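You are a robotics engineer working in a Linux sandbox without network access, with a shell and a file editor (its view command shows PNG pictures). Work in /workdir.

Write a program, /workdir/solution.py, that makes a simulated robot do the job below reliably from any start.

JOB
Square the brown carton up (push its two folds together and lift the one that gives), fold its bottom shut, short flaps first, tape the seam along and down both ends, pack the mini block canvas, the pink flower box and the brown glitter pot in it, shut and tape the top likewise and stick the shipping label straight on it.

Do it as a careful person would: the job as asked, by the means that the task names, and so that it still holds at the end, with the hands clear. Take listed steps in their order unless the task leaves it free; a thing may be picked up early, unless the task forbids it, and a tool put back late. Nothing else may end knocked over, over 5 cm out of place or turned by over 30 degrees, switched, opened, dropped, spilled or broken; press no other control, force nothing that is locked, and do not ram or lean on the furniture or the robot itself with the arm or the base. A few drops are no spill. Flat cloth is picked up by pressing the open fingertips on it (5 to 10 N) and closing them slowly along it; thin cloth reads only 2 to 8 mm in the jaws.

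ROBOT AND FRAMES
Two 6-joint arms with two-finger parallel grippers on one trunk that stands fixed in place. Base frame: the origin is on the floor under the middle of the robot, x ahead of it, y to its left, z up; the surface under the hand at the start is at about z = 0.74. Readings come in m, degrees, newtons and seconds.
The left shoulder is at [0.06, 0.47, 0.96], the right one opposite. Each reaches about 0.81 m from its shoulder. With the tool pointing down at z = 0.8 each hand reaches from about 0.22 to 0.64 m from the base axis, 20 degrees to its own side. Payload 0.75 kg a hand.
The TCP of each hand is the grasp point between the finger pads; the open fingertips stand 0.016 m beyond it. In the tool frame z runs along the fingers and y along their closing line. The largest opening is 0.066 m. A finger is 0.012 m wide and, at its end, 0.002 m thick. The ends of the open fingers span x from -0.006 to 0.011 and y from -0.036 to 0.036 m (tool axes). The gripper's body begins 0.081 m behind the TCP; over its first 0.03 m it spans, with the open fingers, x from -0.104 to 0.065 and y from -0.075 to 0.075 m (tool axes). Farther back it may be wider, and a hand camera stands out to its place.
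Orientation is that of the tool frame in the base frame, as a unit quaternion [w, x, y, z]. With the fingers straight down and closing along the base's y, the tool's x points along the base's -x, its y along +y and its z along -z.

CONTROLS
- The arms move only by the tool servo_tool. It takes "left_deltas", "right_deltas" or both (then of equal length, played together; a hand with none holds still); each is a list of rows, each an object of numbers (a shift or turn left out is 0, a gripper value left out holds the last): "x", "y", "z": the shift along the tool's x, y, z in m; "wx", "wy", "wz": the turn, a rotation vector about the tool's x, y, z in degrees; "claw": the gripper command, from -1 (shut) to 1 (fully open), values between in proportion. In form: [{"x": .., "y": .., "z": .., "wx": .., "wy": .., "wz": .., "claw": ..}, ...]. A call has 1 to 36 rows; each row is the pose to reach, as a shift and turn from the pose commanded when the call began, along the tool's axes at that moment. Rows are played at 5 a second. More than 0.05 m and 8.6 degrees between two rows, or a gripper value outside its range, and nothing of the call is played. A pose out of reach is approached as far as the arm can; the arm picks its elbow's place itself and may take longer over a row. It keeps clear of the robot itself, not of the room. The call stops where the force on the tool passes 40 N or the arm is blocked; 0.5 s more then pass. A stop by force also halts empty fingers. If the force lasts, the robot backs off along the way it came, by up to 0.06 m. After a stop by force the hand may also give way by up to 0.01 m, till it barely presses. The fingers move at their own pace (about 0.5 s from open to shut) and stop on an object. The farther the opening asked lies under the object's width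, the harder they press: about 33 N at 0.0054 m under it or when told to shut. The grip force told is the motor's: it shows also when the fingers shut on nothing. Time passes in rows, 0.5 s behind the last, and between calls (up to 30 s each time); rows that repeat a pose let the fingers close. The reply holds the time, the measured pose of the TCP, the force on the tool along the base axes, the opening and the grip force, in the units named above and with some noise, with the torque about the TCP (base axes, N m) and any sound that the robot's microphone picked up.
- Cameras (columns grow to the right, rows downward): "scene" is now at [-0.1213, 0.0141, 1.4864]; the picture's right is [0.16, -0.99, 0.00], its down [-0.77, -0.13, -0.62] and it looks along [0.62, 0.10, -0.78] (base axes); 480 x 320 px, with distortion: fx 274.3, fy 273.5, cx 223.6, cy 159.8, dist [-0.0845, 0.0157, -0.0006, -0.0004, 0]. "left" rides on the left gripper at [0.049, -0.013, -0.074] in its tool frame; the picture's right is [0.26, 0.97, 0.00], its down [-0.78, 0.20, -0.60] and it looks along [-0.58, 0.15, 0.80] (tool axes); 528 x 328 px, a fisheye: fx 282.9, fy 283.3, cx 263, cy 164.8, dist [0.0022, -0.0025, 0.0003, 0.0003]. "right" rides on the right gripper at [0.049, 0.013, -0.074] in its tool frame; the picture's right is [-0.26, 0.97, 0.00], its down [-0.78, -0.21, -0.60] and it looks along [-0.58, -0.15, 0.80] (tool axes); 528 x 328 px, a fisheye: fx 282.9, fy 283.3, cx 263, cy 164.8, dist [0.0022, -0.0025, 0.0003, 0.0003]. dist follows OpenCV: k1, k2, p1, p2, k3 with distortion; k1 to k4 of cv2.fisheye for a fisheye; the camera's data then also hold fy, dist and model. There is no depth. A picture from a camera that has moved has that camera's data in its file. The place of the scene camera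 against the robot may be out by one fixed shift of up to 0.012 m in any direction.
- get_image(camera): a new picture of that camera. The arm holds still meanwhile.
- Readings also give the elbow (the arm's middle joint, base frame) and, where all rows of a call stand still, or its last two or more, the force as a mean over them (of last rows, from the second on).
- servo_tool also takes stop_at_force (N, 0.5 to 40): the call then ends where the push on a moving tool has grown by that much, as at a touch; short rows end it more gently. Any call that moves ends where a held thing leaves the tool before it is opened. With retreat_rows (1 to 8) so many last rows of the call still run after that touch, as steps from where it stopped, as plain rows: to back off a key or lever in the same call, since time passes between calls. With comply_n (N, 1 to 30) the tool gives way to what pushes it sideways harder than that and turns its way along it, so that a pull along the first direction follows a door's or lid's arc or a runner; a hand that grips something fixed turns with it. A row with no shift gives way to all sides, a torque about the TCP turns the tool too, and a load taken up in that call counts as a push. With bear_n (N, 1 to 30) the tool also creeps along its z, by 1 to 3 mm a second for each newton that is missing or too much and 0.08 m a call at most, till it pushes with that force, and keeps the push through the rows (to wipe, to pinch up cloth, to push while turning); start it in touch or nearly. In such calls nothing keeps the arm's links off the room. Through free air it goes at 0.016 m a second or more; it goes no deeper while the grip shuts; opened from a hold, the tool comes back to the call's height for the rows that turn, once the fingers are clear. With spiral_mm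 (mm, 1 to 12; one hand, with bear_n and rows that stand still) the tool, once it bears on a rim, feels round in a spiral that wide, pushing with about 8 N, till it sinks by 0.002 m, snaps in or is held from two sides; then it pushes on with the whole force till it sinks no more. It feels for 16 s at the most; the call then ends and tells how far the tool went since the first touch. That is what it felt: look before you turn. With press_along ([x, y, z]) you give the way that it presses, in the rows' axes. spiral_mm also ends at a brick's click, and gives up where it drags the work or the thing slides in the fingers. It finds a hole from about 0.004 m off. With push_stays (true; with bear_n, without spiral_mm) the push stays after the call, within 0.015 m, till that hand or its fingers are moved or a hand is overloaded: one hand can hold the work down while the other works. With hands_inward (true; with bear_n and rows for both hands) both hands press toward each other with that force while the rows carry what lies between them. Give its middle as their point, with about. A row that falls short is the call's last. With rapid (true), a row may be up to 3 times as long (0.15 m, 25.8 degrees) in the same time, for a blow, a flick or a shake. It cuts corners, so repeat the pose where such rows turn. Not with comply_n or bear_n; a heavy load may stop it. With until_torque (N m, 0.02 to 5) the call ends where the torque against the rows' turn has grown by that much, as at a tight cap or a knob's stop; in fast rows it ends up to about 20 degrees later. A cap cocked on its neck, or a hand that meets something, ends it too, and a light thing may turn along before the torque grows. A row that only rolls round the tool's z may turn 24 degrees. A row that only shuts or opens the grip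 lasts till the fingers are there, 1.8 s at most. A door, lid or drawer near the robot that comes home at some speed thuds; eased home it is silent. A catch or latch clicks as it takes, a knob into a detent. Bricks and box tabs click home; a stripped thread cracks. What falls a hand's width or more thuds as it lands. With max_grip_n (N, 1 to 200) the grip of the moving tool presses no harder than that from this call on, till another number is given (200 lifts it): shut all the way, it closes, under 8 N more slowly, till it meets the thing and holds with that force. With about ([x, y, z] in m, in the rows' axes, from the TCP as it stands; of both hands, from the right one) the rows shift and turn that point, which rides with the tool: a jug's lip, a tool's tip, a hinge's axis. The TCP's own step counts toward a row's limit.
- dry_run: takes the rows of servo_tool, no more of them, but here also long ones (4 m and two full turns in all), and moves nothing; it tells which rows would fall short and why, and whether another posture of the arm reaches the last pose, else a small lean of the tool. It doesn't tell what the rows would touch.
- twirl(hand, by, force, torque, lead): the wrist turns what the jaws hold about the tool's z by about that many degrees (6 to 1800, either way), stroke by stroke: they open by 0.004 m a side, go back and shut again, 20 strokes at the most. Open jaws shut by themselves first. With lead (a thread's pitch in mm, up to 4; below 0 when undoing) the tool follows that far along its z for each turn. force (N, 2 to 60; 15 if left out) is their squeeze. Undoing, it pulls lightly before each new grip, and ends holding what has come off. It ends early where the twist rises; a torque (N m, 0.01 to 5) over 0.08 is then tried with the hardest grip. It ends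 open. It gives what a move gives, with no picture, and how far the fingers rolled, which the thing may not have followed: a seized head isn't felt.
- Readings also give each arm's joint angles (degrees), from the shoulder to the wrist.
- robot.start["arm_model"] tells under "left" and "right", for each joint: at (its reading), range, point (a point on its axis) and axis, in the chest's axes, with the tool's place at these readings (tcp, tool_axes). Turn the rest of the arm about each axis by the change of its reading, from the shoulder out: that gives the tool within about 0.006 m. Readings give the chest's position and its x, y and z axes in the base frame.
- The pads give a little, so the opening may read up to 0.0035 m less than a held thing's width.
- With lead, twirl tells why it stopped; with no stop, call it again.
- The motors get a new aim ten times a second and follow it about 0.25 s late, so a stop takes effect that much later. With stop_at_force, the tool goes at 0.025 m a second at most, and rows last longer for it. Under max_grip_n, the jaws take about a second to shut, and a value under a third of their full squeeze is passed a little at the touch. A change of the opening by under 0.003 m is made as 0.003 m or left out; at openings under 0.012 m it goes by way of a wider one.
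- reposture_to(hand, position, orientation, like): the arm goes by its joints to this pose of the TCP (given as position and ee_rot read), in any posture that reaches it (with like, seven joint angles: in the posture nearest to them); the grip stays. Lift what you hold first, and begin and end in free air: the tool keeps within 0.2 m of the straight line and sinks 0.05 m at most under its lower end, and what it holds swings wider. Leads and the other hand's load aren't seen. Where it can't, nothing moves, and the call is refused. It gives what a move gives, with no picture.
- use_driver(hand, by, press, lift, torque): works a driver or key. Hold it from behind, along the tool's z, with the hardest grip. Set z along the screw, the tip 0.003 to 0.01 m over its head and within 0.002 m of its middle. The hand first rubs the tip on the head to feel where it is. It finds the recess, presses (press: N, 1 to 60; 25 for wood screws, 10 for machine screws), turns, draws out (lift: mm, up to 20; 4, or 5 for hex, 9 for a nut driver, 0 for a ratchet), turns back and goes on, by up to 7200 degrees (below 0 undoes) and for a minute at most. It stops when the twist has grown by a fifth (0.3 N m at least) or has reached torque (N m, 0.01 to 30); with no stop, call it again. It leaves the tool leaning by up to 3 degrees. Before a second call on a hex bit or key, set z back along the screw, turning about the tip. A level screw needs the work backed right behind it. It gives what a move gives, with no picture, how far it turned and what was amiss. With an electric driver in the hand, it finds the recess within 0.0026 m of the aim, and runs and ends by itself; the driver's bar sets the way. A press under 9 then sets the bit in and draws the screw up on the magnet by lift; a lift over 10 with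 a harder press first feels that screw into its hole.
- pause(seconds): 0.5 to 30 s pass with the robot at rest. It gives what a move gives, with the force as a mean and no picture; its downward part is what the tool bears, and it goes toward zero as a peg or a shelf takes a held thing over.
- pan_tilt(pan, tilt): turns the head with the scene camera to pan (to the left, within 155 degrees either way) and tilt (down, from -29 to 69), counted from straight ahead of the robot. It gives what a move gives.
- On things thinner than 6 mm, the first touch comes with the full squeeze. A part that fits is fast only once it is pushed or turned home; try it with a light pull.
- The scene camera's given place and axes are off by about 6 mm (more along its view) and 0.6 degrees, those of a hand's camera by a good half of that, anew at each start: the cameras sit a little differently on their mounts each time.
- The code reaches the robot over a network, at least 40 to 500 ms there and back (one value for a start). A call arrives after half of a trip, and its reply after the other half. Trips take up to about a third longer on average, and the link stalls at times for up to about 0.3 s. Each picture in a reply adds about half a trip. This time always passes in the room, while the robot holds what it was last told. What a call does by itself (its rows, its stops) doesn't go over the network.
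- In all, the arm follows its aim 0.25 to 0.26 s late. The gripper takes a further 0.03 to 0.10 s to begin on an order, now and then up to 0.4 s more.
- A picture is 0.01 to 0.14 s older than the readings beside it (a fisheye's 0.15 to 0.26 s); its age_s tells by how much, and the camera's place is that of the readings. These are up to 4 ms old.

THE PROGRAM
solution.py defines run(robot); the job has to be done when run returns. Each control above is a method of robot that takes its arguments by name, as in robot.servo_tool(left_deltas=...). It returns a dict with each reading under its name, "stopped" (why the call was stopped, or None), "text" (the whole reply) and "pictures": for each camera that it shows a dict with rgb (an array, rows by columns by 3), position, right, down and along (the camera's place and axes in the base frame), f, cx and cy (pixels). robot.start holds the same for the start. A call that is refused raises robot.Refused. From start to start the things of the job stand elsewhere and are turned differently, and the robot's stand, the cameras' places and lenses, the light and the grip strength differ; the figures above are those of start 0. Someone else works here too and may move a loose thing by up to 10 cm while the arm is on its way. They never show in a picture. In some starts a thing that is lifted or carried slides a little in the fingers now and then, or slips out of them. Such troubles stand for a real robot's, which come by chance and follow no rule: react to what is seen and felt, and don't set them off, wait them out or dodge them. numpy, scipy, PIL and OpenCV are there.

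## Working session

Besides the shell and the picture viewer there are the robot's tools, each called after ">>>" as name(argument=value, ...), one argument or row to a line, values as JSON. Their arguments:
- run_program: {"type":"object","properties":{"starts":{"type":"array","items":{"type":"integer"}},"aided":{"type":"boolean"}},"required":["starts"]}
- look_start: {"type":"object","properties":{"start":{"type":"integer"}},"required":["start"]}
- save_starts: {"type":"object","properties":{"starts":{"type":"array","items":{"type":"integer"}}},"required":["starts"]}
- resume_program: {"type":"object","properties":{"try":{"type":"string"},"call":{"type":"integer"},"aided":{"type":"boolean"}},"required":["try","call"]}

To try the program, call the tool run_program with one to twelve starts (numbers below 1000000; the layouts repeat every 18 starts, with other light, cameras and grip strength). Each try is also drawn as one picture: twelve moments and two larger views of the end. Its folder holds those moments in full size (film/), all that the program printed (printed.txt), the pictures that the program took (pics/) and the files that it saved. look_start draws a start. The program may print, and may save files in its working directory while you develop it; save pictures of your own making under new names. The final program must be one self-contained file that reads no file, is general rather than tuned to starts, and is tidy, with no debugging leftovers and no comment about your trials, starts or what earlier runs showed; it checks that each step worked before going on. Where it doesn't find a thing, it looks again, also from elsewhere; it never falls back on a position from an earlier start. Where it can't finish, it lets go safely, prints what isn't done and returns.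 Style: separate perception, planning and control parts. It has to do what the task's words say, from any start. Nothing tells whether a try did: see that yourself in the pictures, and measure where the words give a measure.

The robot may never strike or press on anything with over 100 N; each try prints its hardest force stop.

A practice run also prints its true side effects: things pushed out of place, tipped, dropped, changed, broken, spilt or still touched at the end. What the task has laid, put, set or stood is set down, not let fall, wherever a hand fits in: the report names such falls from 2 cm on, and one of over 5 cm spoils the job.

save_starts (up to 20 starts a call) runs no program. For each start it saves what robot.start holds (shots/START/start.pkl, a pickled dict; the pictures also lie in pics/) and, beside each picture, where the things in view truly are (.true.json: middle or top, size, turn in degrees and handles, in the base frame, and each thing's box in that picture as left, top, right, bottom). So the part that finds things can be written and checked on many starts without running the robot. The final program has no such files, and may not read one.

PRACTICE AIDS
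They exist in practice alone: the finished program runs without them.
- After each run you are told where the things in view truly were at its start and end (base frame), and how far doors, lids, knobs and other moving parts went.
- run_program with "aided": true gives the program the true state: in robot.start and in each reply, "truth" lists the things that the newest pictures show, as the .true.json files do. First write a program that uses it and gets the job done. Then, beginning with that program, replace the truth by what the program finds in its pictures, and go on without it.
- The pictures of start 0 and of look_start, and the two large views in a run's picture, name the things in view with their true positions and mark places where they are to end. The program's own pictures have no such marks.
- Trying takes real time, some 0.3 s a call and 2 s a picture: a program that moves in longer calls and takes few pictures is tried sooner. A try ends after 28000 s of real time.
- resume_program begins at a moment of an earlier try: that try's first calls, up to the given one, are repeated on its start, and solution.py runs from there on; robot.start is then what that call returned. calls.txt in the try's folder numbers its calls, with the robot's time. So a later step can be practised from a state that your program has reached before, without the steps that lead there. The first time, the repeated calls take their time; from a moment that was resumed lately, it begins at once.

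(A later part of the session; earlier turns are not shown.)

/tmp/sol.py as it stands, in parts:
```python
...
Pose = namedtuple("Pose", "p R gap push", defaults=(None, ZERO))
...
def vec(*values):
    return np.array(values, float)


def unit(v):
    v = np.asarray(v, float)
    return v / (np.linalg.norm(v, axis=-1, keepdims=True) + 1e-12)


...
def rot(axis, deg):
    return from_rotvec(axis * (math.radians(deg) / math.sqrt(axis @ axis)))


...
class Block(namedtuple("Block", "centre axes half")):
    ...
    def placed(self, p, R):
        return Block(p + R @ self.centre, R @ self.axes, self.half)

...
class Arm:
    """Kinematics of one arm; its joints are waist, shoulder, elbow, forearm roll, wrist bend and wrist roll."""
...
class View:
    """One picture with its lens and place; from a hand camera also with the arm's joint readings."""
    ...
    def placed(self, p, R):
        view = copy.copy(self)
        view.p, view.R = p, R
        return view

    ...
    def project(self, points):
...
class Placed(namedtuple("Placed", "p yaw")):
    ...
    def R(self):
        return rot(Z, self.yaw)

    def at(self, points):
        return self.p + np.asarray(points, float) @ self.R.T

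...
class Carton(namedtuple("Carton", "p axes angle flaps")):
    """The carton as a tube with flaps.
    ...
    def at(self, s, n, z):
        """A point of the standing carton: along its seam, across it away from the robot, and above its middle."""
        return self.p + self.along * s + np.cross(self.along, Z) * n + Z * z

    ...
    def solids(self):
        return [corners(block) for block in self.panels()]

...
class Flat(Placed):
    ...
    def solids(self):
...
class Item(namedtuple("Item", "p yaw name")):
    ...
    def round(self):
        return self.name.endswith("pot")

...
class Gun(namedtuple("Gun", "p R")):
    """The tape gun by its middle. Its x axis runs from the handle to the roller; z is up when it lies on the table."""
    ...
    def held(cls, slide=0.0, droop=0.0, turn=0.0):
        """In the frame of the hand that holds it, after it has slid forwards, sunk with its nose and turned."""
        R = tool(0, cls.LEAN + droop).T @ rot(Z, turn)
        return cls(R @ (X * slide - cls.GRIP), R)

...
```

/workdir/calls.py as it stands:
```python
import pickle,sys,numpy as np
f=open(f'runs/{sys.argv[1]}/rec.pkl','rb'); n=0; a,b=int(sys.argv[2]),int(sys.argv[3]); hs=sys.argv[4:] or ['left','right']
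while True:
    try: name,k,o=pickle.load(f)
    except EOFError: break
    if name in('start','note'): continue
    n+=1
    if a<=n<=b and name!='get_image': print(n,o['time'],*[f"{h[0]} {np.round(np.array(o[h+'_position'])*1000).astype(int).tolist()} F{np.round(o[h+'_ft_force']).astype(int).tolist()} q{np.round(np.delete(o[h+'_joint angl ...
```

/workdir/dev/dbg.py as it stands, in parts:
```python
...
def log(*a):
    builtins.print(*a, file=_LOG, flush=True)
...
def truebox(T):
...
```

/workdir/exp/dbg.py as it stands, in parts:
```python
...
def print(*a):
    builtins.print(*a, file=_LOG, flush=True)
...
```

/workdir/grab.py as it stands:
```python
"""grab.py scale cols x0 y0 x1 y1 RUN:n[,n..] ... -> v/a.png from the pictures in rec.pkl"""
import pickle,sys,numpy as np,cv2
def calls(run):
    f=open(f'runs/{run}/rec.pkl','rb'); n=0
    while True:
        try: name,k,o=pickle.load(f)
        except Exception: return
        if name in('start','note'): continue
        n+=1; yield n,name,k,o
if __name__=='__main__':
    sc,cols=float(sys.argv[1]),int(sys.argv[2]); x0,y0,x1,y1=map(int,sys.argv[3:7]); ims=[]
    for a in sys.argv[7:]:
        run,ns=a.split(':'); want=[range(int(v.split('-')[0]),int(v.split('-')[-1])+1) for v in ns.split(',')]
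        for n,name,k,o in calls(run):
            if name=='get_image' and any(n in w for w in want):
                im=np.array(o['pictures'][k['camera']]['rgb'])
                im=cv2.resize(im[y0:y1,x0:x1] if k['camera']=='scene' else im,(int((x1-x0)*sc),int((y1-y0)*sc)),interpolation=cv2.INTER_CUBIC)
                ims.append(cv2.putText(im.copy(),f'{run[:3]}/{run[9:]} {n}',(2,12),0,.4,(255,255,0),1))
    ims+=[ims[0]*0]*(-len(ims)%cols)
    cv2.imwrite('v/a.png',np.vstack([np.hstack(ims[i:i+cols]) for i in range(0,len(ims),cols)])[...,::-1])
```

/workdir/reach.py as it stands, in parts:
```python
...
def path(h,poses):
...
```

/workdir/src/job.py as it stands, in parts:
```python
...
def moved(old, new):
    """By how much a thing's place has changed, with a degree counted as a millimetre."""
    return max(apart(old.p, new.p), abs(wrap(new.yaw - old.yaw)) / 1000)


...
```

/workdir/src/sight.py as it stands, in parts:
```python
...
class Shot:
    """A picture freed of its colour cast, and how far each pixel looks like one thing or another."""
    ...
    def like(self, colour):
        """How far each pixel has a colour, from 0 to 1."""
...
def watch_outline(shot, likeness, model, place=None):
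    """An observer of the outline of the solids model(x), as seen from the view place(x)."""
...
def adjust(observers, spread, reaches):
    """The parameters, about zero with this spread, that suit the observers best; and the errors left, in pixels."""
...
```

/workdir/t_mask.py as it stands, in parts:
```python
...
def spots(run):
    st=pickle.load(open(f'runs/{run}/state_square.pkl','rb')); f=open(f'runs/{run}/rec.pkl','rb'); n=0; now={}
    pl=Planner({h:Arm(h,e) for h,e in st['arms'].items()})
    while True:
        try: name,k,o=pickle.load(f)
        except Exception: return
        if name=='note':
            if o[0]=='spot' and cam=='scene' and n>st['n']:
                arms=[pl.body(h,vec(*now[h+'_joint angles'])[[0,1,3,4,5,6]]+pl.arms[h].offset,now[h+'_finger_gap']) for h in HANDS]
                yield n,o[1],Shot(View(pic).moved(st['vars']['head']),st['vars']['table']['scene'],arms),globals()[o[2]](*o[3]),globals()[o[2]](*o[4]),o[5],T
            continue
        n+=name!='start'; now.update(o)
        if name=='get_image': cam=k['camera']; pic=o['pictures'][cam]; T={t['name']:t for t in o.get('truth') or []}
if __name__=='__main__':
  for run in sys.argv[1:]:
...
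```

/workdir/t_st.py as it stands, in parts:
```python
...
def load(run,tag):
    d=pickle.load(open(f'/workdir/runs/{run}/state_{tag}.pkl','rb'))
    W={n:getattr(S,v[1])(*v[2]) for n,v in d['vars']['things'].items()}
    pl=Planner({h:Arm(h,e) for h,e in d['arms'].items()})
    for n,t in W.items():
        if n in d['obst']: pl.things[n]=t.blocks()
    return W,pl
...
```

>>> run_program(
  starts=[4,5,6,7,8,9],
  aided=true,
)

```text
start 4: the program ran to its end; ended at 891 s after 421 calls; force stops 0; side effects: none; picture: runs/106_start4/film.png
truly, at the start (base frame, m): brown carton middle [0.485, -0.19, 0.742], turned -90.0 degrees; mini block canvas middle [0.368, -0.006, 0.757], turned -172.0 degrees; brown carton inside top [0.435, -0.19, 0.823], turned -90.0 degrees; pink flower box middle [0.5, 0.171, 0.757], turned -3.0 degrees; brown glitter pot middle [0.449, -0.041, 0.76], turned 13.0 degrees; shipping label middle [0.595, 0.075, 0.815], turned -90.0 degrees; brown carton back bottom flap middle [0.389, -0.35, 0.751], turned to 0.0 degrees (shut 90.0, open 0.0); brown carton back wall middle [0.485, -0.35, 0.751], turned to 178.0 degrees (shut 90.0, open 0.0); brown carton front bottom flap middle [0.389, -0.19, 0.742], turned to 0.0 degrees (shut 90.0, open 0.0); brown carton left bottom flap middle [0.393, -0.16, 0.748], turned to 0.0 degrees (shut 90.0, open 0.0); brown carton left wall middle [0.485, -0.16, 0.748], turned to 2.0 degrees (shut 90.0, open 0.0); brown carton back top flap middle [0.581, -0.35, 0.751], turned to 0.0 degrees (shut 90.0, open 0.0); brown carton front top flap middle [0.581, -0.19, 0.742], turned to 0.0 degrees (shut 90.0, open 0.0); brown carton left top flap middle [0.577, -0.16, 0.748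], turned to 0.0 degrees (shut 90.0, open 0.0); label feeder middle [0.621, 0.075, 0.777], turned -90.0 degrees; red tape gun middle [0.514, -0.611, 0.769], turned 10.0 degrees
truly, at the end (base frame, m): brown carton middle [0.311, -0.233, 0.876], turned -65.0 degrees; mini block canvas middle [0.345, 0.156, 0.757], turned -110.0 degrees; brown carton inside top [0.385, -0.198, 0.926], turned -65.0 degrees; pink flower box middle [0.5, 0.171, 0.757], turned -3.0 degrees; brown glitter pot middle [0.388, 0.237, 0.76], turned 18.0 degrees; shipping label middle [0.595, 0.075, 0.815], turned -90.0 degrees; brown carton right wall middle [0.434, -0.302, 0.876], turned to 87.6 degrees (shut 90.0, open 0.0); brown carton right bottom flap middle [0.419, -0.265, 0.924], turned to 96.3 degrees (shut 90.0, open 0.0); brown carton front bottom flap middle [0.348, -0.216, 0.932], turned to 90.4 degrees (shut 90.0, open 0.0); brown carton right top flap middle [0.434, -0.302, 0.784], turned to -0.0 degrees (shut 90.0, open 0.0); brown carton back bottom flap middle [0.425, -0.186, 0.932], turned to 90.4 degrees (shut 90.0, open 0.0); red tape gun middle [0.516, -0.61, 0.769], turned 11.0 degrees; brown carton front top flap middle [0.312, -0.232, 0.78], turned to 1.6 degrees (shut 90.0, open 0.0); brown carton left bottom flap middle [0.355, -0.137, 0.923], turned to 97.1 degrees (shut 90.0, open 0.0); brown carton back wall middle [0.462, -0.169, 0.876], turned to 92.4 degrees (shut 90.0, open 0.0); brown carton left wall middle [0.339, -0.1, 0.876], turned to 87.6 degrees (shut 90.0, open 0.0)
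truly, parts that move: brown carton back bottom flap turns from 90 (shut) to 0 (open) degrees: 0 at the start, 0 to 90.5 on the way, 90.4 at the end; brown carton back wall turns from 90 (shut) to 0 (open) degrees: 178 at the start, 45 to 178 on the way, 92.4 at the end; brown carton front bottom flap turns from 90 (shut) to 0 (open) degrees: 0 at the start, 0 to 90.5 on the way, 90.4 at the end; brown carton left bottom flap turns from 90 (shut) to 0 (open) degrees: 0 at the start, 0 to 164.4 on the way, 97.1 at the end; brown carton left wall turns from 90 (shut) to 0 (open) degrees: 2 at the start, 2 to 135 on the way, 87.6 at the end; brown carton back top flap turns from 90 (shut) to 0 (open) degrees: 0 at the start, 0 to 1.6 on the way, 0.8 at the end; brown carton front top flap turns from 90 (shut) to 0 (open) degrees: 0 at the start, 0 to 2.5 on the way, 1.6 at the end; brown carton left top flap turns from 90 (shut) to 0 (open) degrees: 0 at the start, 0 to 0 on the way, -0 at the end
trouble: the tape is not all on
trouble: the tape is not all on
trouble: the tape is not all on
GAVE UP tape

start 5: the program ran to its end; ended at 554 s after 294 calls; force stops 1, the hardest at 40 N; side effects: none; picture: runs/106_start5/film.png
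truly, at the start (base frame, m): brown carton middle [0.394, -0.133, 0.742], turned -96.0 degrees; mini block canvas middle [0.339, 0.051, 0.757], turned -9.0 degrees; brown carton inside top [0.344, -0.128, 0.823], turned -96.0 degrees; pink flower box middle [0.368, 0.184, 0.757], turned 142.0 degrees; brown glitter pot middle [0.496, 0.029, 0.76], turned 166.0 degrees; shipping label middle [0.578, 0.176, 0.815], turned -83.0 degrees; label feeder middle [0.604, 0.179, 0.777], turned -83.0 degrees; brown carton left bottom flap middle [0.305, -0.094, 0.748], turned to 0.0 degrees (shut 90.0, open 0.0); brown carton front bottom flap middle [0.298, -0.123, 0.742], turned to 0.0 degrees (shut 90.0, open 0.0); brown carton left wall middle [0.397, -0.103, 0.748], turned to 2.0 degrees (shut 90.0, open 0.0); brown carton back bottom flap middle [0.281, -0.282, 0.751], turned to 0.0 degrees (shut 90.0, open 0.0); brown carton back wall middle [0.377, -0.292, 0.751], turned to 178.0 degrees (shut 90.0, open 0.0); brown carton left top flap middle [0.489, -0.113, 0.748], turned to 0.0 degrees (shut 90.0, open 0.0); brown carton front top flap middle [0.489, -0.143, 0.742], turned to 0.0 degrees (shut 90.0, open 0.0); brown carton back top flap middle [0.473, -0.302, 0.751], turned to 0.0 degrees (shut 90.0, open 0.0); carton leaflet middle [0.691, -0.123, 0.873], turned -90.0 degrees
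truly, at the end (base frame, m): brown carton middle [0.496, 0.538, 0.869], turned 36.0 degrees; mini block canvas middle [0.459, 0.245, 0.757], turned -150.0 degrees; pink flower box middle [0.368, 0.184, 0.757], turned 142.0 degrees; brown glitter pot middle [0.571, 0.037, 0.76], turned 170.0 degrees; shipping label middle [0.578, 0.177, 0.815], turned -84.0 degrees; brown carton left top flap middle [0.475, 0.379, 0.911], turned to -1.5 degrees (shut 90.0, open 0.0); brown carton left wall middle [0.45, 0.416, 0.83], turned to 87.6 degrees (shut 90.0, open 0.0); red tape gun middle [0.455, -0.493, 0.769], turned 9.0 degrees; brown carton front top flap middle [0.523, 0.5, 0.954], turned to -0.4 degrees (shut 90.0, open 0.0); brown carton back top flap middle [0.612, 0.388, 0.875], turned to 1.0 degrees (shut 90.0, open 0.0); brown carton back wall middle [0.585, 0.425, 0.791], turned to 92.4 degrees (shut 90.0, open 0.0); brown carton front bottom flap middle [0.466, 0.579, 0.788], turned to -8.3 degrees (shut 90.0, open 0.0); label feeder middle [0.604, 0.179, 0.777], turned -84.0 degrees; brown carton back bottom flap middle [0.546, 0.48, 0.742], turned to 61.3 degrees (shut 90.0, open 0.0); brown carton right top flap middle [0.657, 0.511, 0.911], turned to -0.0 degrees (shut 90.0, open 0.0); brown carton right wall middle [0.631, 0.547, 0.83], turned to 87.6 degrees (shut 90.0, open 0.0)
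truly, parts that move: brown carton left bottom flap turns from 90 (shut) to 0 (open) degrees: 0 at the start, 0 to 169.7 on the way, 94.7 at the end; brown carton front bottom flap turns from 90 (shut) to 0 (open) degrees: 0 at the start, -47.5 to 90.5 on the way, -8.3 at the end; brown carton left wall turns from 90 (shut) to 0 (open) degrees: 2 at the start, 2 to 135 on the way, 87.6 at the end; brown carton back bottom flap turns from 90 (shut) to 0 (open) degrees: 0 at the start, -0.5 to 90.4 on the way, 61.3 at the end; brown carton back wall turns from 90 (shut) to 0 (open) degrees: 178 at the start, 45 to 178 on the way, 92.4 at the end; brown carton left top flap turns from 90 (shut) to 0 (open) degrees: 0 at the start, -1.5 to 1.1 on the way, -1.5 at the end; brown carton front top flap turns from 90 (shut) to 0 (open) degrees: 0 at the start, -5 to 1 on the way, -0.4 at the end; brown carton back top flap turns from 90 (shut) to 0 (open) degrees: 0 at the start, -0.1 to 4.1 on the way, 1 at the end
trouble: a hand was stopped (stopped in row 30 (right hand): the arm 
trouble: the right hand does not get to [0.5  0.12 0.95]
trouble: the right hand does not get to [0.53 0.64 1.14]
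GAVE UP tape

start 6: the program ran to its end; ended at 1204 s after 561 calls; force stops 0; side effects: none; picture: runs/106_start6/film.png
truly, at the start (base frame, m): brown carton middle [0.375, -0.004, 0.742], turned -90.0 degrees; mini block canvas middle [0.35, 0.185, 0.757], turned 127.0 degrees; brown carton inside top [0.326, -0.004, 0.823], turned -90.0 degrees; pink flower box middle [0.322, 0.303, 0.757], turned -160.0 degrees; brown glitter pot middle [0.572, 0.075, 0.76], turned 75.0 degrees; shipping label middle [0.581, 0.219, 0.815], turned -87.0 degrees; brown carton left wall middle [0.375, 0.026, 0.748], turned to 2.0 degrees (shut 90.0, open 0.0); brown carton front bottom flap middle [0.279, -0.004, 0.742], turned to 0.0 degrees (shut 90.0, open 0.0); brown carton left bottom flap middle [0.283, 0.026, 0.748], turned to 0.0 degrees (shut 90.0, open 0.0); brown carton back wall middle [0.377, -0.164, 0.751], turned to 178.0 degrees (shut 90.0, open 0.0); brown carton back bottom flap middle [0.28, -0.164, 0.751], turned to 0.0 degrees (shut 90.0, open 0.0); label feeder middle [0.607, 0.22, 0.777], turned -87.0 degrees; brown carton left top flap middle [0.468, 0.027, 0.748], turned to 0.0 degrees (shut 90.0, open 0.0); brown carton front top flap middle [0.472, -0.003, 0.742], turned to 0.0 degrees (shut 90.0, open 0.0); brown carton back top flap middle [0.473, -0.163, 0.751], turned to 0.0 degrees (shut 90.0, open 0.0); red tape gun middle [0.472, -0.401, 0.769], turned 4.0 degrees
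truly, at the end (base frame, m): brown carton middle [0.461, -0.154, 0.797], turned -69.0 degrees; shipping label middle [0.349, -0.191, 0.855], turned -160.0 degrees; brown carton right top flap middle [0.409, -0.253, 0.847], turned to 93.4 degrees (shut 90.0, open 0.0); brown carton right wall middle [0.425, -0.29, 0.797], turned to 87.6 degrees (shut 90.0, open 0.0); red tape gun middle [0.475, -0.394, 0.769], turned -4.0 degrees; brown carton back top flap middle [0.348, -0.203, 0.853], turned to 90.3 degrees (shut 90.0, open 0.0); brown carton back wall middle [0.31, -0.218, 0.797], turned to 92.4 degrees (shut 90.0, open 0.0); label feeder middle [0.607, 0.22, 0.777], turned -87.0 degrees; brown carton front top flap middle [0.423, -0.168, 0.853], turned to 90.4 degrees (shut 90.0, open 0.0); brown carton left top flap middle [0.362, -0.119, 0.845], turned to 95.2 degrees (shut 90.0, open 0.0); brown carton left wall middle [0.346, -0.081, 0.797], turned to 87.6 degrees (shut 90.0, open 0.0)
truly, parts that move: brown carton left wall turns from 90 (shut) to 0 (open) degrees: 2 at the start, 2 to 135 on the way, 87.6 at the end; brown carton front bottom flap turns from 90 (shut) to 0 (open) degrees: 0 at the start, -0.3 to 90.5 on the way, 90 at the end; brown carton left bottom flap turns from 90 (shut) to 0 (open) degrees: 0 at the start, 0 to 165.4 on the way, 89.7 at the end; brown carton back wall turns from 90 (shut) to 0 (open) degrees: 178 at the start, 45 to 178 on the way, 92.4 at the end; brown carton back bottom flap turns from 90 (shut) to 0 (open) degrees: 0 at the start, -1.5 to 90.5 on the way, 90.1 at the end; brown carton left top flap turns from 90 (shut) to 0 (open) degrees: 0 at the start, 0 to 165.5 on the way, 95.2 at the end; brown carton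 front top flap turns from 90 (shut) to 0 (open) degrees: 0 at the start, -0.6 to 90.4 on the way, 90.4 at the end; brown carton back top flap turns from 90 (shut) to 0 (open) degrees: 0 at the start, 0 to 90.4 on the way, 90.3 at the end

start 7: the program ran to its end; ended at 1269 s after 635 calls; force stops 0; side effects: none; picture: runs/106_start7/film.png
truly, at the start (base frame, m): brown carton middle [0.435, -0.122, 0.742], turned -97.0 degrees; mini block canvas middle [0.516, 0.05, 0.757], turned -101.0 degrees; brown carton inside top [0.386, -0.116, 0.823], turned -97.0 degrees; pink flower box middle [0.45, 0.194, 0.757], turned 22.0 degrees; brown glitter pot middle [0.358, 0.074, 0.76], turned -139.0 degrees; shipping label middle [0.584, 0.172, 0.815], turned -79.0 degrees; brown carton front bottom flap middle [0.34, -0.11, 0.742], turned to 0.0 degrees (shut 90.0, open 0.0); brown carton back bottom flap middle [0.319, -0.268, 0.751], turned to 0.0 degrees (shut 90.0, open 0.0); brown carton back wall middle [0.414, -0.281, 0.751], turned to 178.0 degrees (shut 90.0, open 0.0); brown carton left bottom flap middle [0.347, -0.08, 0.748], turned to 0.0 degrees (shut 90.0, open 0.0); brown carton left wall middle [0.439, -0.093, 0.748], turned to 2.0 degrees (shut 90.0, open 0.0); brown carton front top flap middle [0.531, -0.135, 0.742], turned to 0.0 degrees (shut 90.0, open 0.0); brown carton left top flap middle [0.531, -0.105, 0.748], turned to 0.0 degrees (shut 90.0, open 0.0); brown carton back top flap middle [0.51, -0.293, 0.751], turned to 0.0 degrees (shut 90.0, open 0.0); label feeder middle [0.61, 0.177, 0.777], turned -79.0 degrees; carton leaflet middle [0.723, -0.143, 0.873], turned -82.0 degrees
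truly, at the end (base frame, m): brown carton middle [0.465, -0.148, 0.797], turned -68.0 degrees; shipping label middle [0.351, -0.188, 0.855], turned -157.0 degrees; red tape gun middle [0.476, -0.485, 0.769], turned 6.0 degrees; brown carton right top flap middle [0.415, -0.248, 0.846], turned to 94.6 degrees (shut 90.0, open 0.0); brown carton right wall middle [0.432, -0.285, 0.797], turned to 87.6 degrees (shut 90.0, open 0.0); brown carton back top flap middle [0.353, -0.199, 0.853], turned to 90.4 degrees (shut 90.0, open 0.0); brown carton back wall middle [0.316, -0.214, 0.797], turned to 92.4 degrees (shut 90.0, open 0.0); brown carton front top flap middle [0.427, -0.163, 0.853], turned to 90.4 degrees (shut 90.0, open 0.0); label feeder middle [0.61, 0.177, 0.777], turned -79.0 degrees; brown carton left top flap middle [0.365, -0.114, 0.845], turned to 95.6 degrees (shut 90.0, open 0.0); brown carton left wall middle [0.349, -0.077, 0.797], turned to 87.6 degrees (shut 90.0, open 0.0)
truly, parts that move: brown carton front bottom flap turns from 90 (shut) to 0 (open) degrees: 0 at the start, -9.5 to 90.5 on the way, 90.1 at the end; brown carton back bottom flap turns from 90 (shut) to 0 (open) degrees: 0 at the start, -11.8 to 90.5 on the way, 90 at the end; brown carton back wall turns from 90 (shut) to 0 (open) degrees: 178 at the start, 45 to 178 on the way, 92.4 at the end; brown carton left bottom flap turns from 90 (shut) to 0 (open) degrees: 0 at the start, 0 to 164.8 on the way, 89.8 at the end; brown carton left wall turns from 90 (shut) to 0 (open) degrees: 2 at the start, 2 to 135 on the way, 87.6 at the end; brown carton front top flap turns from 90 (shut) to 0 (open) degrees: 0 at the start, -1.4 to 90.4 on the way, 90.4 at the end; brown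 carton left top flap turns from 90 (shut) to 0 (open) degrees: 0 at the start, 0 to 163.3 on the way, 95.6 at the end; brown carton back top flap turns from 90 (shut) to 0 (open) degrees: 0 at the start, -0.9 to 90.4 on the way, 90.4 at the end
trouble: a short flap does not stay folded

start 8: the program ran to its end; ended at 727 s after 396 calls; force stops 0; side effects: none; picture: runs/106_start8/film.png
truly, at the start (base frame, m): brown carton middle [0.398, -0.131, 0.742], turned -56.0 degrees; mini block canvas middle [0.378, 0.075, 0.757], turned 105.0 degrees; brown carton inside top [0.357, -0.159, 0.823], turned -56.0 degrees; pink flower box middle [0.366, 0.199, 0.757], turned 122.0 degrees; brown glitter pot middle [0.486, 0.058, 0.76], turned -24.0 degrees; shipping label middle [0.595, 0.144, 0.815], turned -64.0 degrees; brown carton left top flap middle [0.458, -0.055, 0.748], turned to 0.0 degrees (shut 90.0, open 0.0); brown carton left bottom flap middle [0.305, -0.158, 0.748], turned to 0.0 degrees (shut 90.0, open 0.0); brown carton left wall middle [0.382, -0.106, 0.748], turned to 2.0 degrees (shut 90.0, open 0.0); brown carton front bottom flap middle [0.318, -0.185, 0.742], turned to 0.0 degrees (shut 90.0, open 0.0); brown carton front top flap middle [0.478, -0.078, 0.742], turned to 0.0 degrees (shut 90.0, open 0.0); brown carton back bottom flap middle [0.407, -0.318, 0.751], turned to 0.0 degrees (shut 90.0, open 0.0); label feeder middle [0.618, 0.155, 0.777], turned -64.0 degrees; brown carton back wall middle [0.487, -0.264, 0.751], turned to 178.0 degrees (shut 90.0, open 0.0); brown carton back top flap middle [0.567, -0.211, 0.751], turned to 0.0 degrees (shut 90.0, open 0.0)
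truly, at the end (base frame, m): brown carton middle [0.399, -0.146, 0.742], turned -59.0 degrees; mini block canvas middle [0.463, 0.248, 0.757], turned 31.0 degrees; brown carton inside top [0.357, -0.172, 0.823], turned -59.0 degrees; pink flower box middle [0.366, 0.199, 0.757], turned 122.0 degrees; brown glitter pot middle [0.426, 0.123, 0.76], turned -46.0 degrees; shipping label middle [0.596, 0.144, 0.821], turned -64.0 degrees; red tape gun middle [0.477, -0.476, 0.769], turned 7.0 degrees; brown carton back bottom flap middle [0.401, -0.333, 0.751], turned to -0.0 degrees (shut 90.0, open 0.0); brown carton back wall middle [0.483, -0.283, 0.751], turned to 178.0 degrees (shut 90.0, open 0.0); brown carton front bottom flap middle [0.317, -0.197, 0.742], turned to 0.4 degrees (shut 90.0, open 0.0); label feeder middle [0.618, 0.155, 0.777], turned -64.0 degrees; brown carton left bottom flap middle [0.305, -0.169, 0.749], turned to -0.2 degrees (shut 90.0, open 0.0); brown carton back top flap middle [0.565, -0.232, 0.751], turned to 0.1 degrees (shut 90.0, open 0.0)
truly, parts that move: brown carton left top flap turns from 90 (shut) to 0 (open) degrees: 0 at the start, 0 to 0 on the way, 0 at the end; brown carton left bottom flap turns from 90 (shut) to 0 (open) degrees: 0 at the start, -0.2 to 0 on the way, -0.2 at the end; brown carton left wall turns from 90 (shut) to 0 (open) degrees: 2 at the start, 2 to 12.7 on the way, 2 at the end; brown carton front bottom flap turns from 90 (shut) to 0 (open) degrees: 0 at the start, 0 to 0.4 on the way, 0.4 at the end; brown carton front top flap turns from 90 (shut) to 0 (open) degrees: 0 at the start, 0 to 0.4 on the way, 0.3 at the end; brown carton back bottom flap turns from 90 (shut) to 0 (open) degrees: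 0 at the start, 0 to 0 on the way, -0 at the end; brown carton back wall turns from 90 (shut) to 0 (open) degrees: 178 at the start, 167.3 to 178 on the way, 178 at the end; brown carton back top flap turns from 90 (shut) to 0 (open) degrees: 0 at the start, 0 to 0.1 on the way, 0.1 at the end
trouble: the right fold does not give
trouble: the hands have no room or no reach for it
trouble: the hands have no room or no reach for it
GAVE UP square

start 9: the program ran to its end; ended at 1332 s after 655 calls; force stops 0; side effects: none; picture: runs/106_start9/film.png
truly, at the start (base frame, m): brown carton middle [0.435, -0.09, 0.742], turned -90.0 degrees; mini block canvas middle [0.35, 0.1, 0.757], turned -87.0 degrees; brown carton inside top [0.385, -0.09, 0.823], turned -90.0 degrees; pink flower box middle [0.408, 0.21, 0.757], turned -159.0 degrees; brown glitter pot middle [0.517, 0.065, 0.76], turned 143.0 degrees; shipping label middle [0.545, 0.175, 0.815], turned -90.0 degrees; label feeder middle [0.571, 0.175, 0.777], turned -90.0 degrees; brown carton left bottom flap middle [0.343, -0.06, 0.748], turned to 0.0 degrees (shut 90.0, open 0.0); brown carton back bottom flap middle [0.339, -0.25, 0.751], turned to 0.0 degrees (shut 90.0, open 0.0); brown carton front bottom flap middle [0.339, -0.09, 0.742], turned to 0.0 degrees (shut 90.0, open 0.0); brown carton left wall middle [0.435, -0.06, 0.748], turned to 2.0 degrees (shut 90.0, open 0.0); brown carton back wall middle [0.435, -0.25, 0.751], turned to 178.0 degrees (shut 90.0, open 0.0); brown carton left top flap middle [0.527, -0.06, 0.748], turned to 0.0 degrees (shut 90.0, open 0.0); brown carton front top flap middle [0.531, -0.09, 0.742], turned to 0.0 degrees (shut 90.0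, open 0.0); brown carton back top flap middle [0.531, -0.25, 0.751], turned to 0.0 degrees (shut 90.0, open 0.0)
truly, at the end (base frame, m): brown carton middle [0.461, -0.149, 0.797], turned -68.0 degrees; shipping label middle [0.354, -0.189, 0.855], turned -157.0 degrees; red tape gun middle [0.468, -0.511, 0.769], turned 8.0 degrees; brown carton right top flap middle [0.412, -0.249, 0.845], turned to 96.4 degrees (shut 90.0, open 0.0); brown carton right wall middle [0.428, -0.286, 0.797], turned to 87.6 degrees (shut 90.0, open 0.0); brown carton back top flap middle [0.35, -0.201, 0.853], turned to 90.4 degrees (shut 90.0, open 0.0); brown carton back wall middle [0.312, -0.216, 0.797], turned to 92.4 degrees (shut 90.0, open 0.0); label feeder middle [0.571, 0.175, 0.777], turned -90.0 degrees; brown carton front top flap middle [0.424, -0.164, 0.853], turned to 90.4 degrees (shut 90.0, open 0.0); brown carton left top flap middle [0.362, -0.116, 0.846], turned to 95.1 degrees (shut 90.0, open 0.0); brown carton left wall middle [0.345, -0.079, 0.797], turned to 87.6 degrees (shut 90.0, open 0.0)
truly, parts that move: brown carton left bottom flap turns from 90 (shut) to 0 (open) degrees: 0 at the start, 0 to 160.7 on the way, 89.8 at the end; brown carton back bottom flap turns from 90 (shut) to 0 (open) degrees: 0 at the start, -1.1 to 90.5 on the way, 90 at the end; brown carton front bottom flap turns from 90 (shut) to 0 (open) degrees: 0 at the start, 0 to 90.5 on the way, 90.1 at the end; brown carton left wall turns from 90 (shut) to 0 (open) degrees: 2 at the start, 2 to 135 on the way, 87.6 at the end; brown carton back wall turns from 90 (shut) to 0 (open) degrees: 178 at the start, 45 to 178 on the way, 92.4 at the end; brown carton left top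 flap turns from 90 (shut) to 0 (open) degrees: 0 at the start, 0 to 164 on the way, 95.1 at the end; brown carton front top flap turns from 90 (shut) to 0 (open) degrees: 0 at the start, 0 to 90.4 on the way, 90.4 at the end; brown carton back top flap turns from 90 (shut) to 0 (open) degrees: 0 at the start, -1.1 to 90.5 on the way, 90.4 at the end
```

```bash
cd /workdir
cat > sh.sh <<'E'
#!/bin/bash
# sh.sh RUN from-pattern [width]: compact log from a pattern on
awk "/$2/,0" runs/$1/log.txt | sed 's/  */ /g; s/\. / /g; s/\.\]/]/g; s/\[ /[/g; s/0\.0/.0/g; s/0\.\([1-9]\)/.\1/g; s/stopped in //; s/; the comm.*//; s/ bw=92//; s/ [lr]w=88//g' | grep -v "left the tool" | cut -c1-${3:-100}
E
chmod +x sh.sh; ./sh.sh 106_start4 "== tape" 85 | grep -v "see n" | head -22;  ./sh.sh 106_start4 "TROUBLE" 85 | grep "tape \["; echo; ./sh.sh 106_start5 "== tape" 110 | head -24
```

```text
== tape t=461 n=223
 gun slip [-6 0 1] true lean 2 [-6 -5 -1]
 roll [-.15 -.053 76 ] -> [-150 1 -48] [-0 -1 1] 
 gun slip [-4 1 0] true lean 4 [-1 6 -10]
 roll [-.126 -.053 76 6 ] -> [-115 4 -50] [-6 -9 -6] 
 roll [-.05 .012 68 2 -7 ] -> [-45 0 12] [-2 -7 2] rip rip
 roll [.085 .012 50 2 -6 ] -> [97 1 9] [-2 -13 -1] rip, snap
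 gun slip [-10 0 -2] true lean 1 [-1 10 -16]
 roll [.136 -.014 30 ] -> [138 -1 -13] [-0 -15 -4] 
 roll [.126 -.014 26 0 0 .003] -> [135 -1 -18] [-2 -0 -2] 
 roll [.126 -.012 26 -6 0 .006] -> [122 2 -12] [-4 -15 -4] 
 roll [.126 -.03 26 -6 0 .006] -> [121 1 -25] [-2 5 -1] 
 roll [.126 -.043 26 -6 0 .006] -> [119 2 -40] [-3 8 -1] 
 roll [.126 -.052 26 -6 0 .006] -> [119 3 -45] [-4 5 0] 
 roll [.136 -.014 30 ] -> [137 0 -15] [1 6 -10] 
 roll [.126 -.014 26 0 0 .003] -> [128 3 -12] [0 1 -0] 
 roll [.126 -.012 26 -8.1 0 .006] -> [116 4 -9] [-3 -12 -4] 
 roll [.126 -.03 26 -8.1 0 .006] -> [113 3 -22] [-3 5 -0] rip
 roll [.126 -.043 26 -8.1 0 .006] -> [112 3 -35] [-3 5 -0] 
 roll [.126 -.052 26 -8.1 0 .006] -> [112 3 -44] [-3 6 1] 
 roll [.126 -.046 38 -7 0 .008] -> [106 5 -40] [1 25 -8] snap
 roll [-.12 .06 65 ] -> [-117 1 61] [8 9 0] 
 tape [73 67 67 66 66 65 66 66 67 68 66]
 tape [75 65 44 43 41 42 38 40 38 2 -2 -1]
 tape [24 23 2 0 0 50 56 56 31 -1 -1 0]
 tape [71 67 69 66 68 66 66 65 68 67 68]
 tape [75 70 51 40 38 40 36 36 39 3 -1 -2]
 tape [24 24 3 -1 0 48 56 55 35 0 0 0]

== tape t=398 n=210
 see n=211 carton [.386 -.199] 115 s.78 err[2 0 -1] 1 tilt0 bBf=48 fBf=52 lBf=98 rBf=96
 see n=212 carton [.386 -.199] 115 s.78 err[3 -0 -1] 1 tilt0 bBf=48 fBf=52 lBf=98 rBf=96
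 see n=214 carton [.386 -.198] 115 s.72 err[3 1 -1] 1 tilt0 bBf=48 fBf=52 lBf=98 rBf=96
 see n=218 pe gun [.45 -.486] 15 s.64
 see n=220 pe gun* [.456 -.482] 15 s.77 err[8 5 0] 0
 !! call 223 STOP row 1 (right hand): the force on the tool passed its limit at 40 N (the readings are from af
 gun slip [-4 0 1] true lean 2 [-7 -2 -3]
 see n=226 carton [.386 -.197] 114 s.66 err[3 2 -1] 1 tilt0 bBf=88 fBf=88 lBf=98
 roll [-.15 -.053 76 ] -> [-149 4 -52] [-0 0 2] 
 gun slip [-3 0 1] true lean 1 [-1 3 0]
 roll [-.126 -.053 76 6 ] -> [-103 4 -52] [-7 -7 -6] 
 roll [-.05 .012 68 2 -7 ] -> [-45 -6 -3] [-4 -11 -8] 
 !! call 236 STOP row 30 (right hand): the arm was blocked
TROUBLE n=236 t=447 a hand was stopped (row 30 (right hand): the arm was blocked
 gun slip [-0 11 3] true lean 13 [-2 1 -3]
 see n=248 pe gun [.458 -.499] 11 s.63 err[3 2 0] -0
 recovered n=248
 see n=249 carton [.501 -.087] 126 s-.07 err[60 -325 -34] -28 tilt82 bBf=52 fBf=-48 lBf=97 MISS
 see n=250 carton [.444 .129] 154 s.17 err[3 -109 -34] -0 tilt82 bBf=52 fBf=-48 lBf=97 MISS
 see n=252 carton* [.167 -.043] 91 s.01 err[-219 -325 -4] -13 tilt174 bBf=52 fBf=-8 MISS
 see n=255 carton* [.244 -.117] 92 s.17 err[-141 -399 -4] -12 tilt175 bBf=52 fBf=-8 MISS
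 see n=258 carton* [.37 .071] 103 s.32 err[-16 -211 -5] -0 tilt174 bBf=52 fBf=-8 lBf=96 rBf=94
 see n=260 carton [.39 .211] 95 s.37 err[4 -71 -5] -9 tilt174 bBf=52 fBf=-8 lBf=96 rBf=94
```

```bash
cd /workdir && python3 calls.py 106_start5 215 240 | sed 's/ q\[[^]]*\]//g' | cut -c1-105; ls runs/106_start5/film | tr '\n' ' '; python3 grab.py 2.5 2 140 40 340 220 106_start5:226,230; grep -h "roll \[-0.126" runs/10[56]_start*/log.txt | sed 's/.*->//' | tr -s ' ' | tr '\n' ';'
```

```text
215 403.6 l [346 -133 1043] F[6 -9 2] g66 r [316 -504 1018] F[-4 2 -4] g66 
216 404.6 l [347 -136 999] F[2 -2 4] g66 r [316 -504 1018] F[-4 2 -6] g66 
217 407.2 l [344 -133 946] F[6 -8 23] g66 r [316 -504 1018] F[-5 2 -6] g66 
219 411.3 l [344 -133 946] F[4 -8 23] g66 r [325 -534 841] F[1 -2 3] g66 
221 413.1 l [344 -133 946] F[5 -8 23] g66 r [415 -505 803] F[-7 0 3] g53 
222 414.9 l [344 -133 946] F[6 -7 23] g66 r [417 -504 762] F[-8 1 12] g53 
223 415.9 l [344 -134 947] F[0 0 2] g66 r [420 -505 762] F[0 -1 1] g22 stopped in row 1 (righ
224 417.3 l [344 -135 948] F[0 0 3] g66 r [421 -505 796] F[7 -3 -13] g22 
227 421.6 l [344 -135 948] F[1 0 2] g66 r [516 -420 1042] F[2 -2 -9] g22 
228 424.2 l [344 -135 948] F[-1 0 3] g66 r [452 -324 1140] F[4 2 -10] g22 
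229 426.6 l [344 -135 948] F[0 0 2] g66 r [451 -319 1060] F[0 0 2] g22 
231 429.3 l [344 -135 948] F[0 1 3] g66 r [436 -287 1061] F[-7 -7 -6] g22 
232 435.9 l [345 -134 950] F[-1 2 1] g66 r [404 -216 1110] F[-4 -10 -8] g22 
233 437.3 l [345 -134 950] F[-2 2 2] g66 r [399 -206 1109] F[-4 -11 -8] g22 
234 438.5 l [345 -134 977] F[1 -2 -6] g66 r [397 -202 1110] F[-4 -8 -9] g22 
235 440.1 l [385 -123 983] F[-14 10 8] g16 r [396 -202 1110] F[-3 -8 -8] g22 
236 446.8 l [397 -113 985] F[-2 4 2] g14 r [378 -89 1086] F[4 14 3] g24 stopped in row 30 (rig
237 448.6 l [398 -111 990] F[-3 5 4] g12 r [379 -77 1144] F[3 -1 -5] g24 
238 452.1 l [308 298 1005] F[6 -6 2] g3 r [363 -65 1146] F[0 2 -5] g23 
239 456.1 l [308 299 1005] F[5 -4 4] g3 r [583 -406 1017] F[13 4 -8] g23 
240 459.7 l [308 299 1005] F[5 -5 3] g3 r [416 -524 810] F[2 -2 1] g23 
00_0s.png 01_106s.png 02_202s.png 03_267s.png 04_331s.png 05_392s.png 06_418s.png 07_473s.png 08_506s.png 09_518s.png 10_533s.png 11_554s.png  [-121. 4. -49.] [ 0. -6. -2.] rip; [-122. 1. -54.] [ -5. -10. -1.] rip; [-118. 2. -51.] [-4. -9. -6.] ; [-115. 1. -53.] [-4. -9. -2.] rip; [-118. 4. -51.] [-4. -9. -8.] rip; [-115. -2. -54.] [ -6. -10. -4.] rip; [-115. 4. -50.] [-6. -9. -6.] ; [-116. 6. -48.] [-4. -8. -3.] rip; [-115. 4. -49.] [-2. -9. -6.] rip; [-103. 4. -52.] [-7. -7. -6.] ; [-119. 3. -50.] [-2. -4. -6.] rip; [-115. 1. -53.] [-5. -9. -2.] rip; [-116. 3. -51.] [ -7. -10. -8.] ; [-115. 1. -53.] [-4. -9. -5.] rip; [-121. 4. -51.] [ -5. -10. -7.] rip; [-120. 0. -54.] [-2. -9. -2.] rip;
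```

View /workdir/v/a.png

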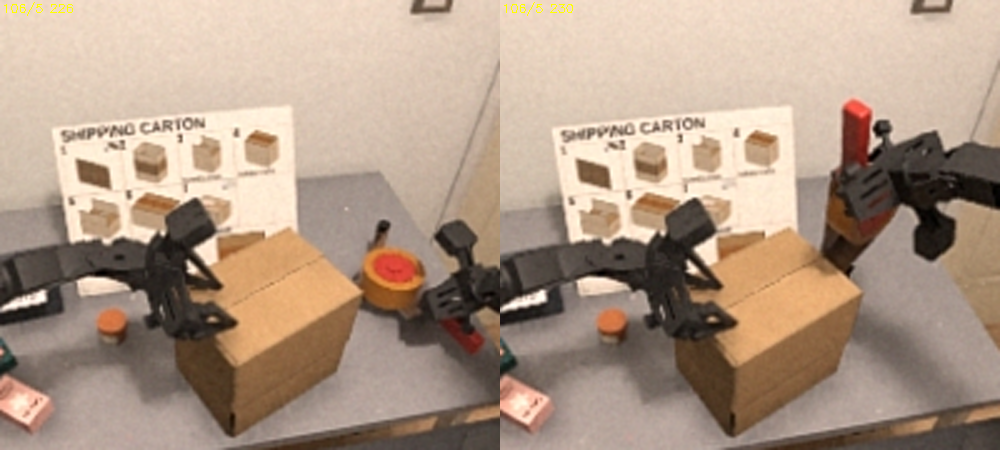

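```bash
cd /workdir; cat > t_gun.py <<'E'
from t_mask import *
def helds(run):
    st=pickle.load(open(f'runs/{run}/state_square.pkl','rb')); f=open(f'runs/{run}/rec.pkl','rb'); n=0; now={}; c=None; TT={}
    arms={h:Arm(h,e) for h,e in st['arms'].items()}
    while True:
        try: name,k,o=pickle.load(f)
        except Exception: return
        if name=='note':
            if o[0]=='spot' and o[2]=='Carton': c=Carton(*o[4])
            if o[0]=='held': yield n,Shot(View(pic).moved(st['vars']['head']),st['vars']['table']['scene']),Pose(*o[2]),c,T,now,arms
            continue
        n+=name!='start'; now=dict(now,**o)
        if name=='get_image': pic=o['pictures'][k['camera']]; T={t['name']:t for t in o.get('truth') or []}
def truegun(T,P):
    g=T['red tape gun']; G=Gun.held().placed(P.p,P.R); d=np.array(g['centre'])-g['handles'][0]; d0=G.R@vec(.087,.0184,0)
    return Gun(np.array(g['centre']),rot(unit(np.cross(d0,d)),math.degrees(math.acos(min(1,unit(d0)@unit(d)))))@G.R)
if __name__=='__main__':
  for run in sys.argv[1:]:
    s=run[2:].replace('_start','/')
    for n,sh,P,c,T,now,arms in helds(run):
        if P.p[2]<.93 or P.p[1]<-.36: continue
        C,M,_=truebox(T)
        if C is None: continue
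        F=np.array([c.along,np.cross(c.along,Z),Z]); G0=Gun.held().placed(P.p,P.R); G=truegun(T,P)
        e=lambda pt: np.round(F@((G.at(pt)-C)-(G0.at(pt)-c.p))*1000).astype(int)
        s+=f' | g{e(Gun.GRIP)} r{e(Gun.ROLLER)}'
    print(' '.join(s.split()).replace('[ ','[')[:150])
E
python3 t_gun.py 104_start0 104_start3 105_start0 105_start2 105_start3 106_start4 106_start5 106_start6 106_start7 106_start9 102_start1
```

```text
4/0 | g[0 5 1] r[5 7 1] | g[-1 6 2] r[2 5 0]
4/3 | g[0 4 -1] r[4 7 -1] | g[-1 2 -2] r[0 2 -3] | g[1 -1 1] r[6 1 1] | g[-1 -3 0] r[-1 1 0] | g[-1 0 -4] r[5 5 -4] | g[-5 -1 -3] r[-6 2 -3]
5/0 | g[0 4 -2] r[4 6 -2] | g[-2 6 -1] r[0 5 -2] | g[2 0 4] r[7 1 4] | g[2 2 4] r[4 3 4]
5/2 | g[-1 1 -3] r[3 3 -3] | g[-1 0 -4] r[0 1 -4] | g[1 -3 0] r[8 0 -1] | g[-2 -4 -2] r[-2 -2 -2]
5/3 | g[1 7 0] r[6 19 0] | g[1 8 0] r[3 13 -2] | g[2 0 3] r[7 4 3] | g[1 -1 1] r[3 3 0]
6/4 | g[-2 11 3] r[4 21 2] | g[-7 20 4] r[-6 24 3] | g[-1 8 2] r[5 13 2] | g[-11 17 1] r[-6 18 -2] | g[-1 7 2] r[4 12 2] | g[-10 16 2] r[-7 17 0]
6/5 | g[-3 4 1] r[1 6 1]
6/6 | g[0 0 1] r[5 4 1] | g[-1 7 1] r[3 6 -2] | g[1 -4 0] r[6 -2 0] | g[-2 2 0] r[0 0 -1]
6/7 | g[-2 3 2] r[4 9 1] | g[-2 2 1] r[1 5 0] | g[0 0 3] r[6 4 2] | g[0 -1 3] r[2 2 2]
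6/9 | g[0 3 1] r[7 7 1] | g[0 7 2] r[3 8 0] | g[2 -2 4] r[7 2 4] | g[2 0 3] r[0 10 4]
2/1 | g[0 3 2] r[4 8 1] | g[0 5 2] r[4 5 0] | g[1 -1 5] r[5 0 4] | g[1 2 4] r[5 2 2] | g[0 -1 4] r[4 1 4] | g[0 1 4] r[4 3 2]
```

```bash
cd /workdir && cat > t_gun2.py <<'E'
from t_gun import *
import os
if not os.path.exists('v/helds.pkl') or sys.argv[1:]:
    D=[]
    for run in sorted(os.listdir('runs')):
        if int(run[:3])<102 or not os.path.exists(f'runs/{run}/state_tape.pkl') or not os.path.exists(f'runs/{run}/state_square.pkl'): continue
        for n,sh,P,c,T,now,arms in helds(run):
            C,M,_=truebox(T)
            if C is not None: D.append((run,n,sh.view,np.full(3,140.)*cv2.GaussianBlur(sh.view.rgb.astype(np.float32),(0,0),.6).mean((0,1))/sh.rgb.mean((0,1)),tuple(P),tuple(c),C,tuple(truegun(T,P))))
    pickle.dump([(a,b,vars(v),*r) for a,b,v,*r in D],open('v/helds.pkl','wb'))
def data():
    for run,n,v,tab,P,c,C,G in pickle.load(open('v/helds.pkl','rb')):
        V=View.__new__(View); vars(V).update(v); yield run,n,Shot(V,tab),Pose(*P),Carton(*c),C,Gun(*G)
def fit(sh,P,spread,roll=False):
    def gun(x):
        g=Gun.held(*x[:3]).placed(P.p,P.R); return g._replace(p=g.p+g.R@x[3:])
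    obs=[watch_outline(sh,sh.like('red'),lambda x: gun(x).solids())]*spread[6]
    x=adjust(obs,spread[:6],(8,6,4,3,2))[0]; return gun(x),x
if __name__=='__main__':
  D=[d for d in data() if d[3].p[2]>.93 and d[3].p[1]>-.36]
  for sp in ((1e-6,)*6+(1,),(.003,2.5,2,.002,.003,.008,1),(.003,2.5,2,.002,.003,.008,4),(.002,1,1.5,.002,.002,.008,2),(.008,1.5,2,.002,.003,.008,2)):
    E=[[],[]]
    for run,n,sh,P,c,C,G in D:
        g,x=fit(sh,P,sp); F=np.array([c.along,np.cross(c.along,Z),Z])
        E[int(P.p[1]>-.2)].append(F@((G.at(Gun.ROLLER)-C)-(g.at(Gun.ROLLER)-c.p))*1000)
    print(sp,*[f'| m{np.mean(e,0).round()} sd{np.std(e,0).round(1)} n[{np.min(e,0)[1]:.0f},{np.max(e,0)[1]:.0f}]' for e in E])
E
python3 t_gun2.py new
```

```text
(1e-06, 1e-06, 1e-06, 1e-06, 1e-06, 1e-06, 1) | m[5. 6. 1.] sd[1.4 5.5 2.2] n[-2,21] | m[ 0.  6. -0.] sd[3.4 6.3 2.1] n[-2,24]
(0.003, 2.5, 2, 0.002, 0.003, 0.008, 1) | m[5. 7. 1.] sd[1.9 3.9 1.7] n[0,18] | m[ 2.  4. -1.] sd[4.5 6.1 2.1] n[-2,21]
(0.003, 2.5, 2, 0.002, 0.003, 0.008, 4) | m[6. 6. 2.] sd[2.2 3.1 1.6] n[-0,11] | m[ 4.  2. -2.] sd[4.2 5.3 2. ] n[-6,16]
(0.002, 1, 1.5, 0.002, 0.002, 0.008, 2) | m[5. 7. 1.] sd[2.1 4.8 1.7] n[-0,19] | m[ 2.  3. -1.] sd[4.7 4.4 2.1] n[-2,13]
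(0.008, 1.5, 2, 0.002, 0.003, 0.008, 2) | m[5. 7. 2.] sd[2.4 4.2 2.1] n[0,17] | m[ 3.  3. -2.] sd[5.2 5.2 2. ] n[-4,17]
```

```bash
cd /workdir && cat > t_gun3.py <<'E'
from t_gun2 import *
ims=[]
for run,n,sh,P,c,C,G in data():
    if P.p[2]>.93 and P.p[1]>-.36 and run in('106_start4',) and n<260:
        g,x=fit(sh,P,(.003,2.5,2,.002,.003,.008,4)); u,v=sh.view.project(g.p[None])[0].astype(int)
        a=cv2.resize(sh.view.rgb,None,fx=4,fy=4,interpolation=cv2.INTER_CUBIC)
        for s in g.solids()+[g.at(Gun.ROLL)]: cv2.polylines(a,[cv2.convexHull(np.round(sh.view.project(s)*4+1.5).astype(np.int32))],True,(0,255,0))
        ims.append(a[4*(v-70):4*(v+50),4*(u-60):4*(u+50)])
cv2.imwrite('v/a.png',np.hstack(ims)[...,::-1])
E
python3 t_gun3.py
```

```text
(no output)
```

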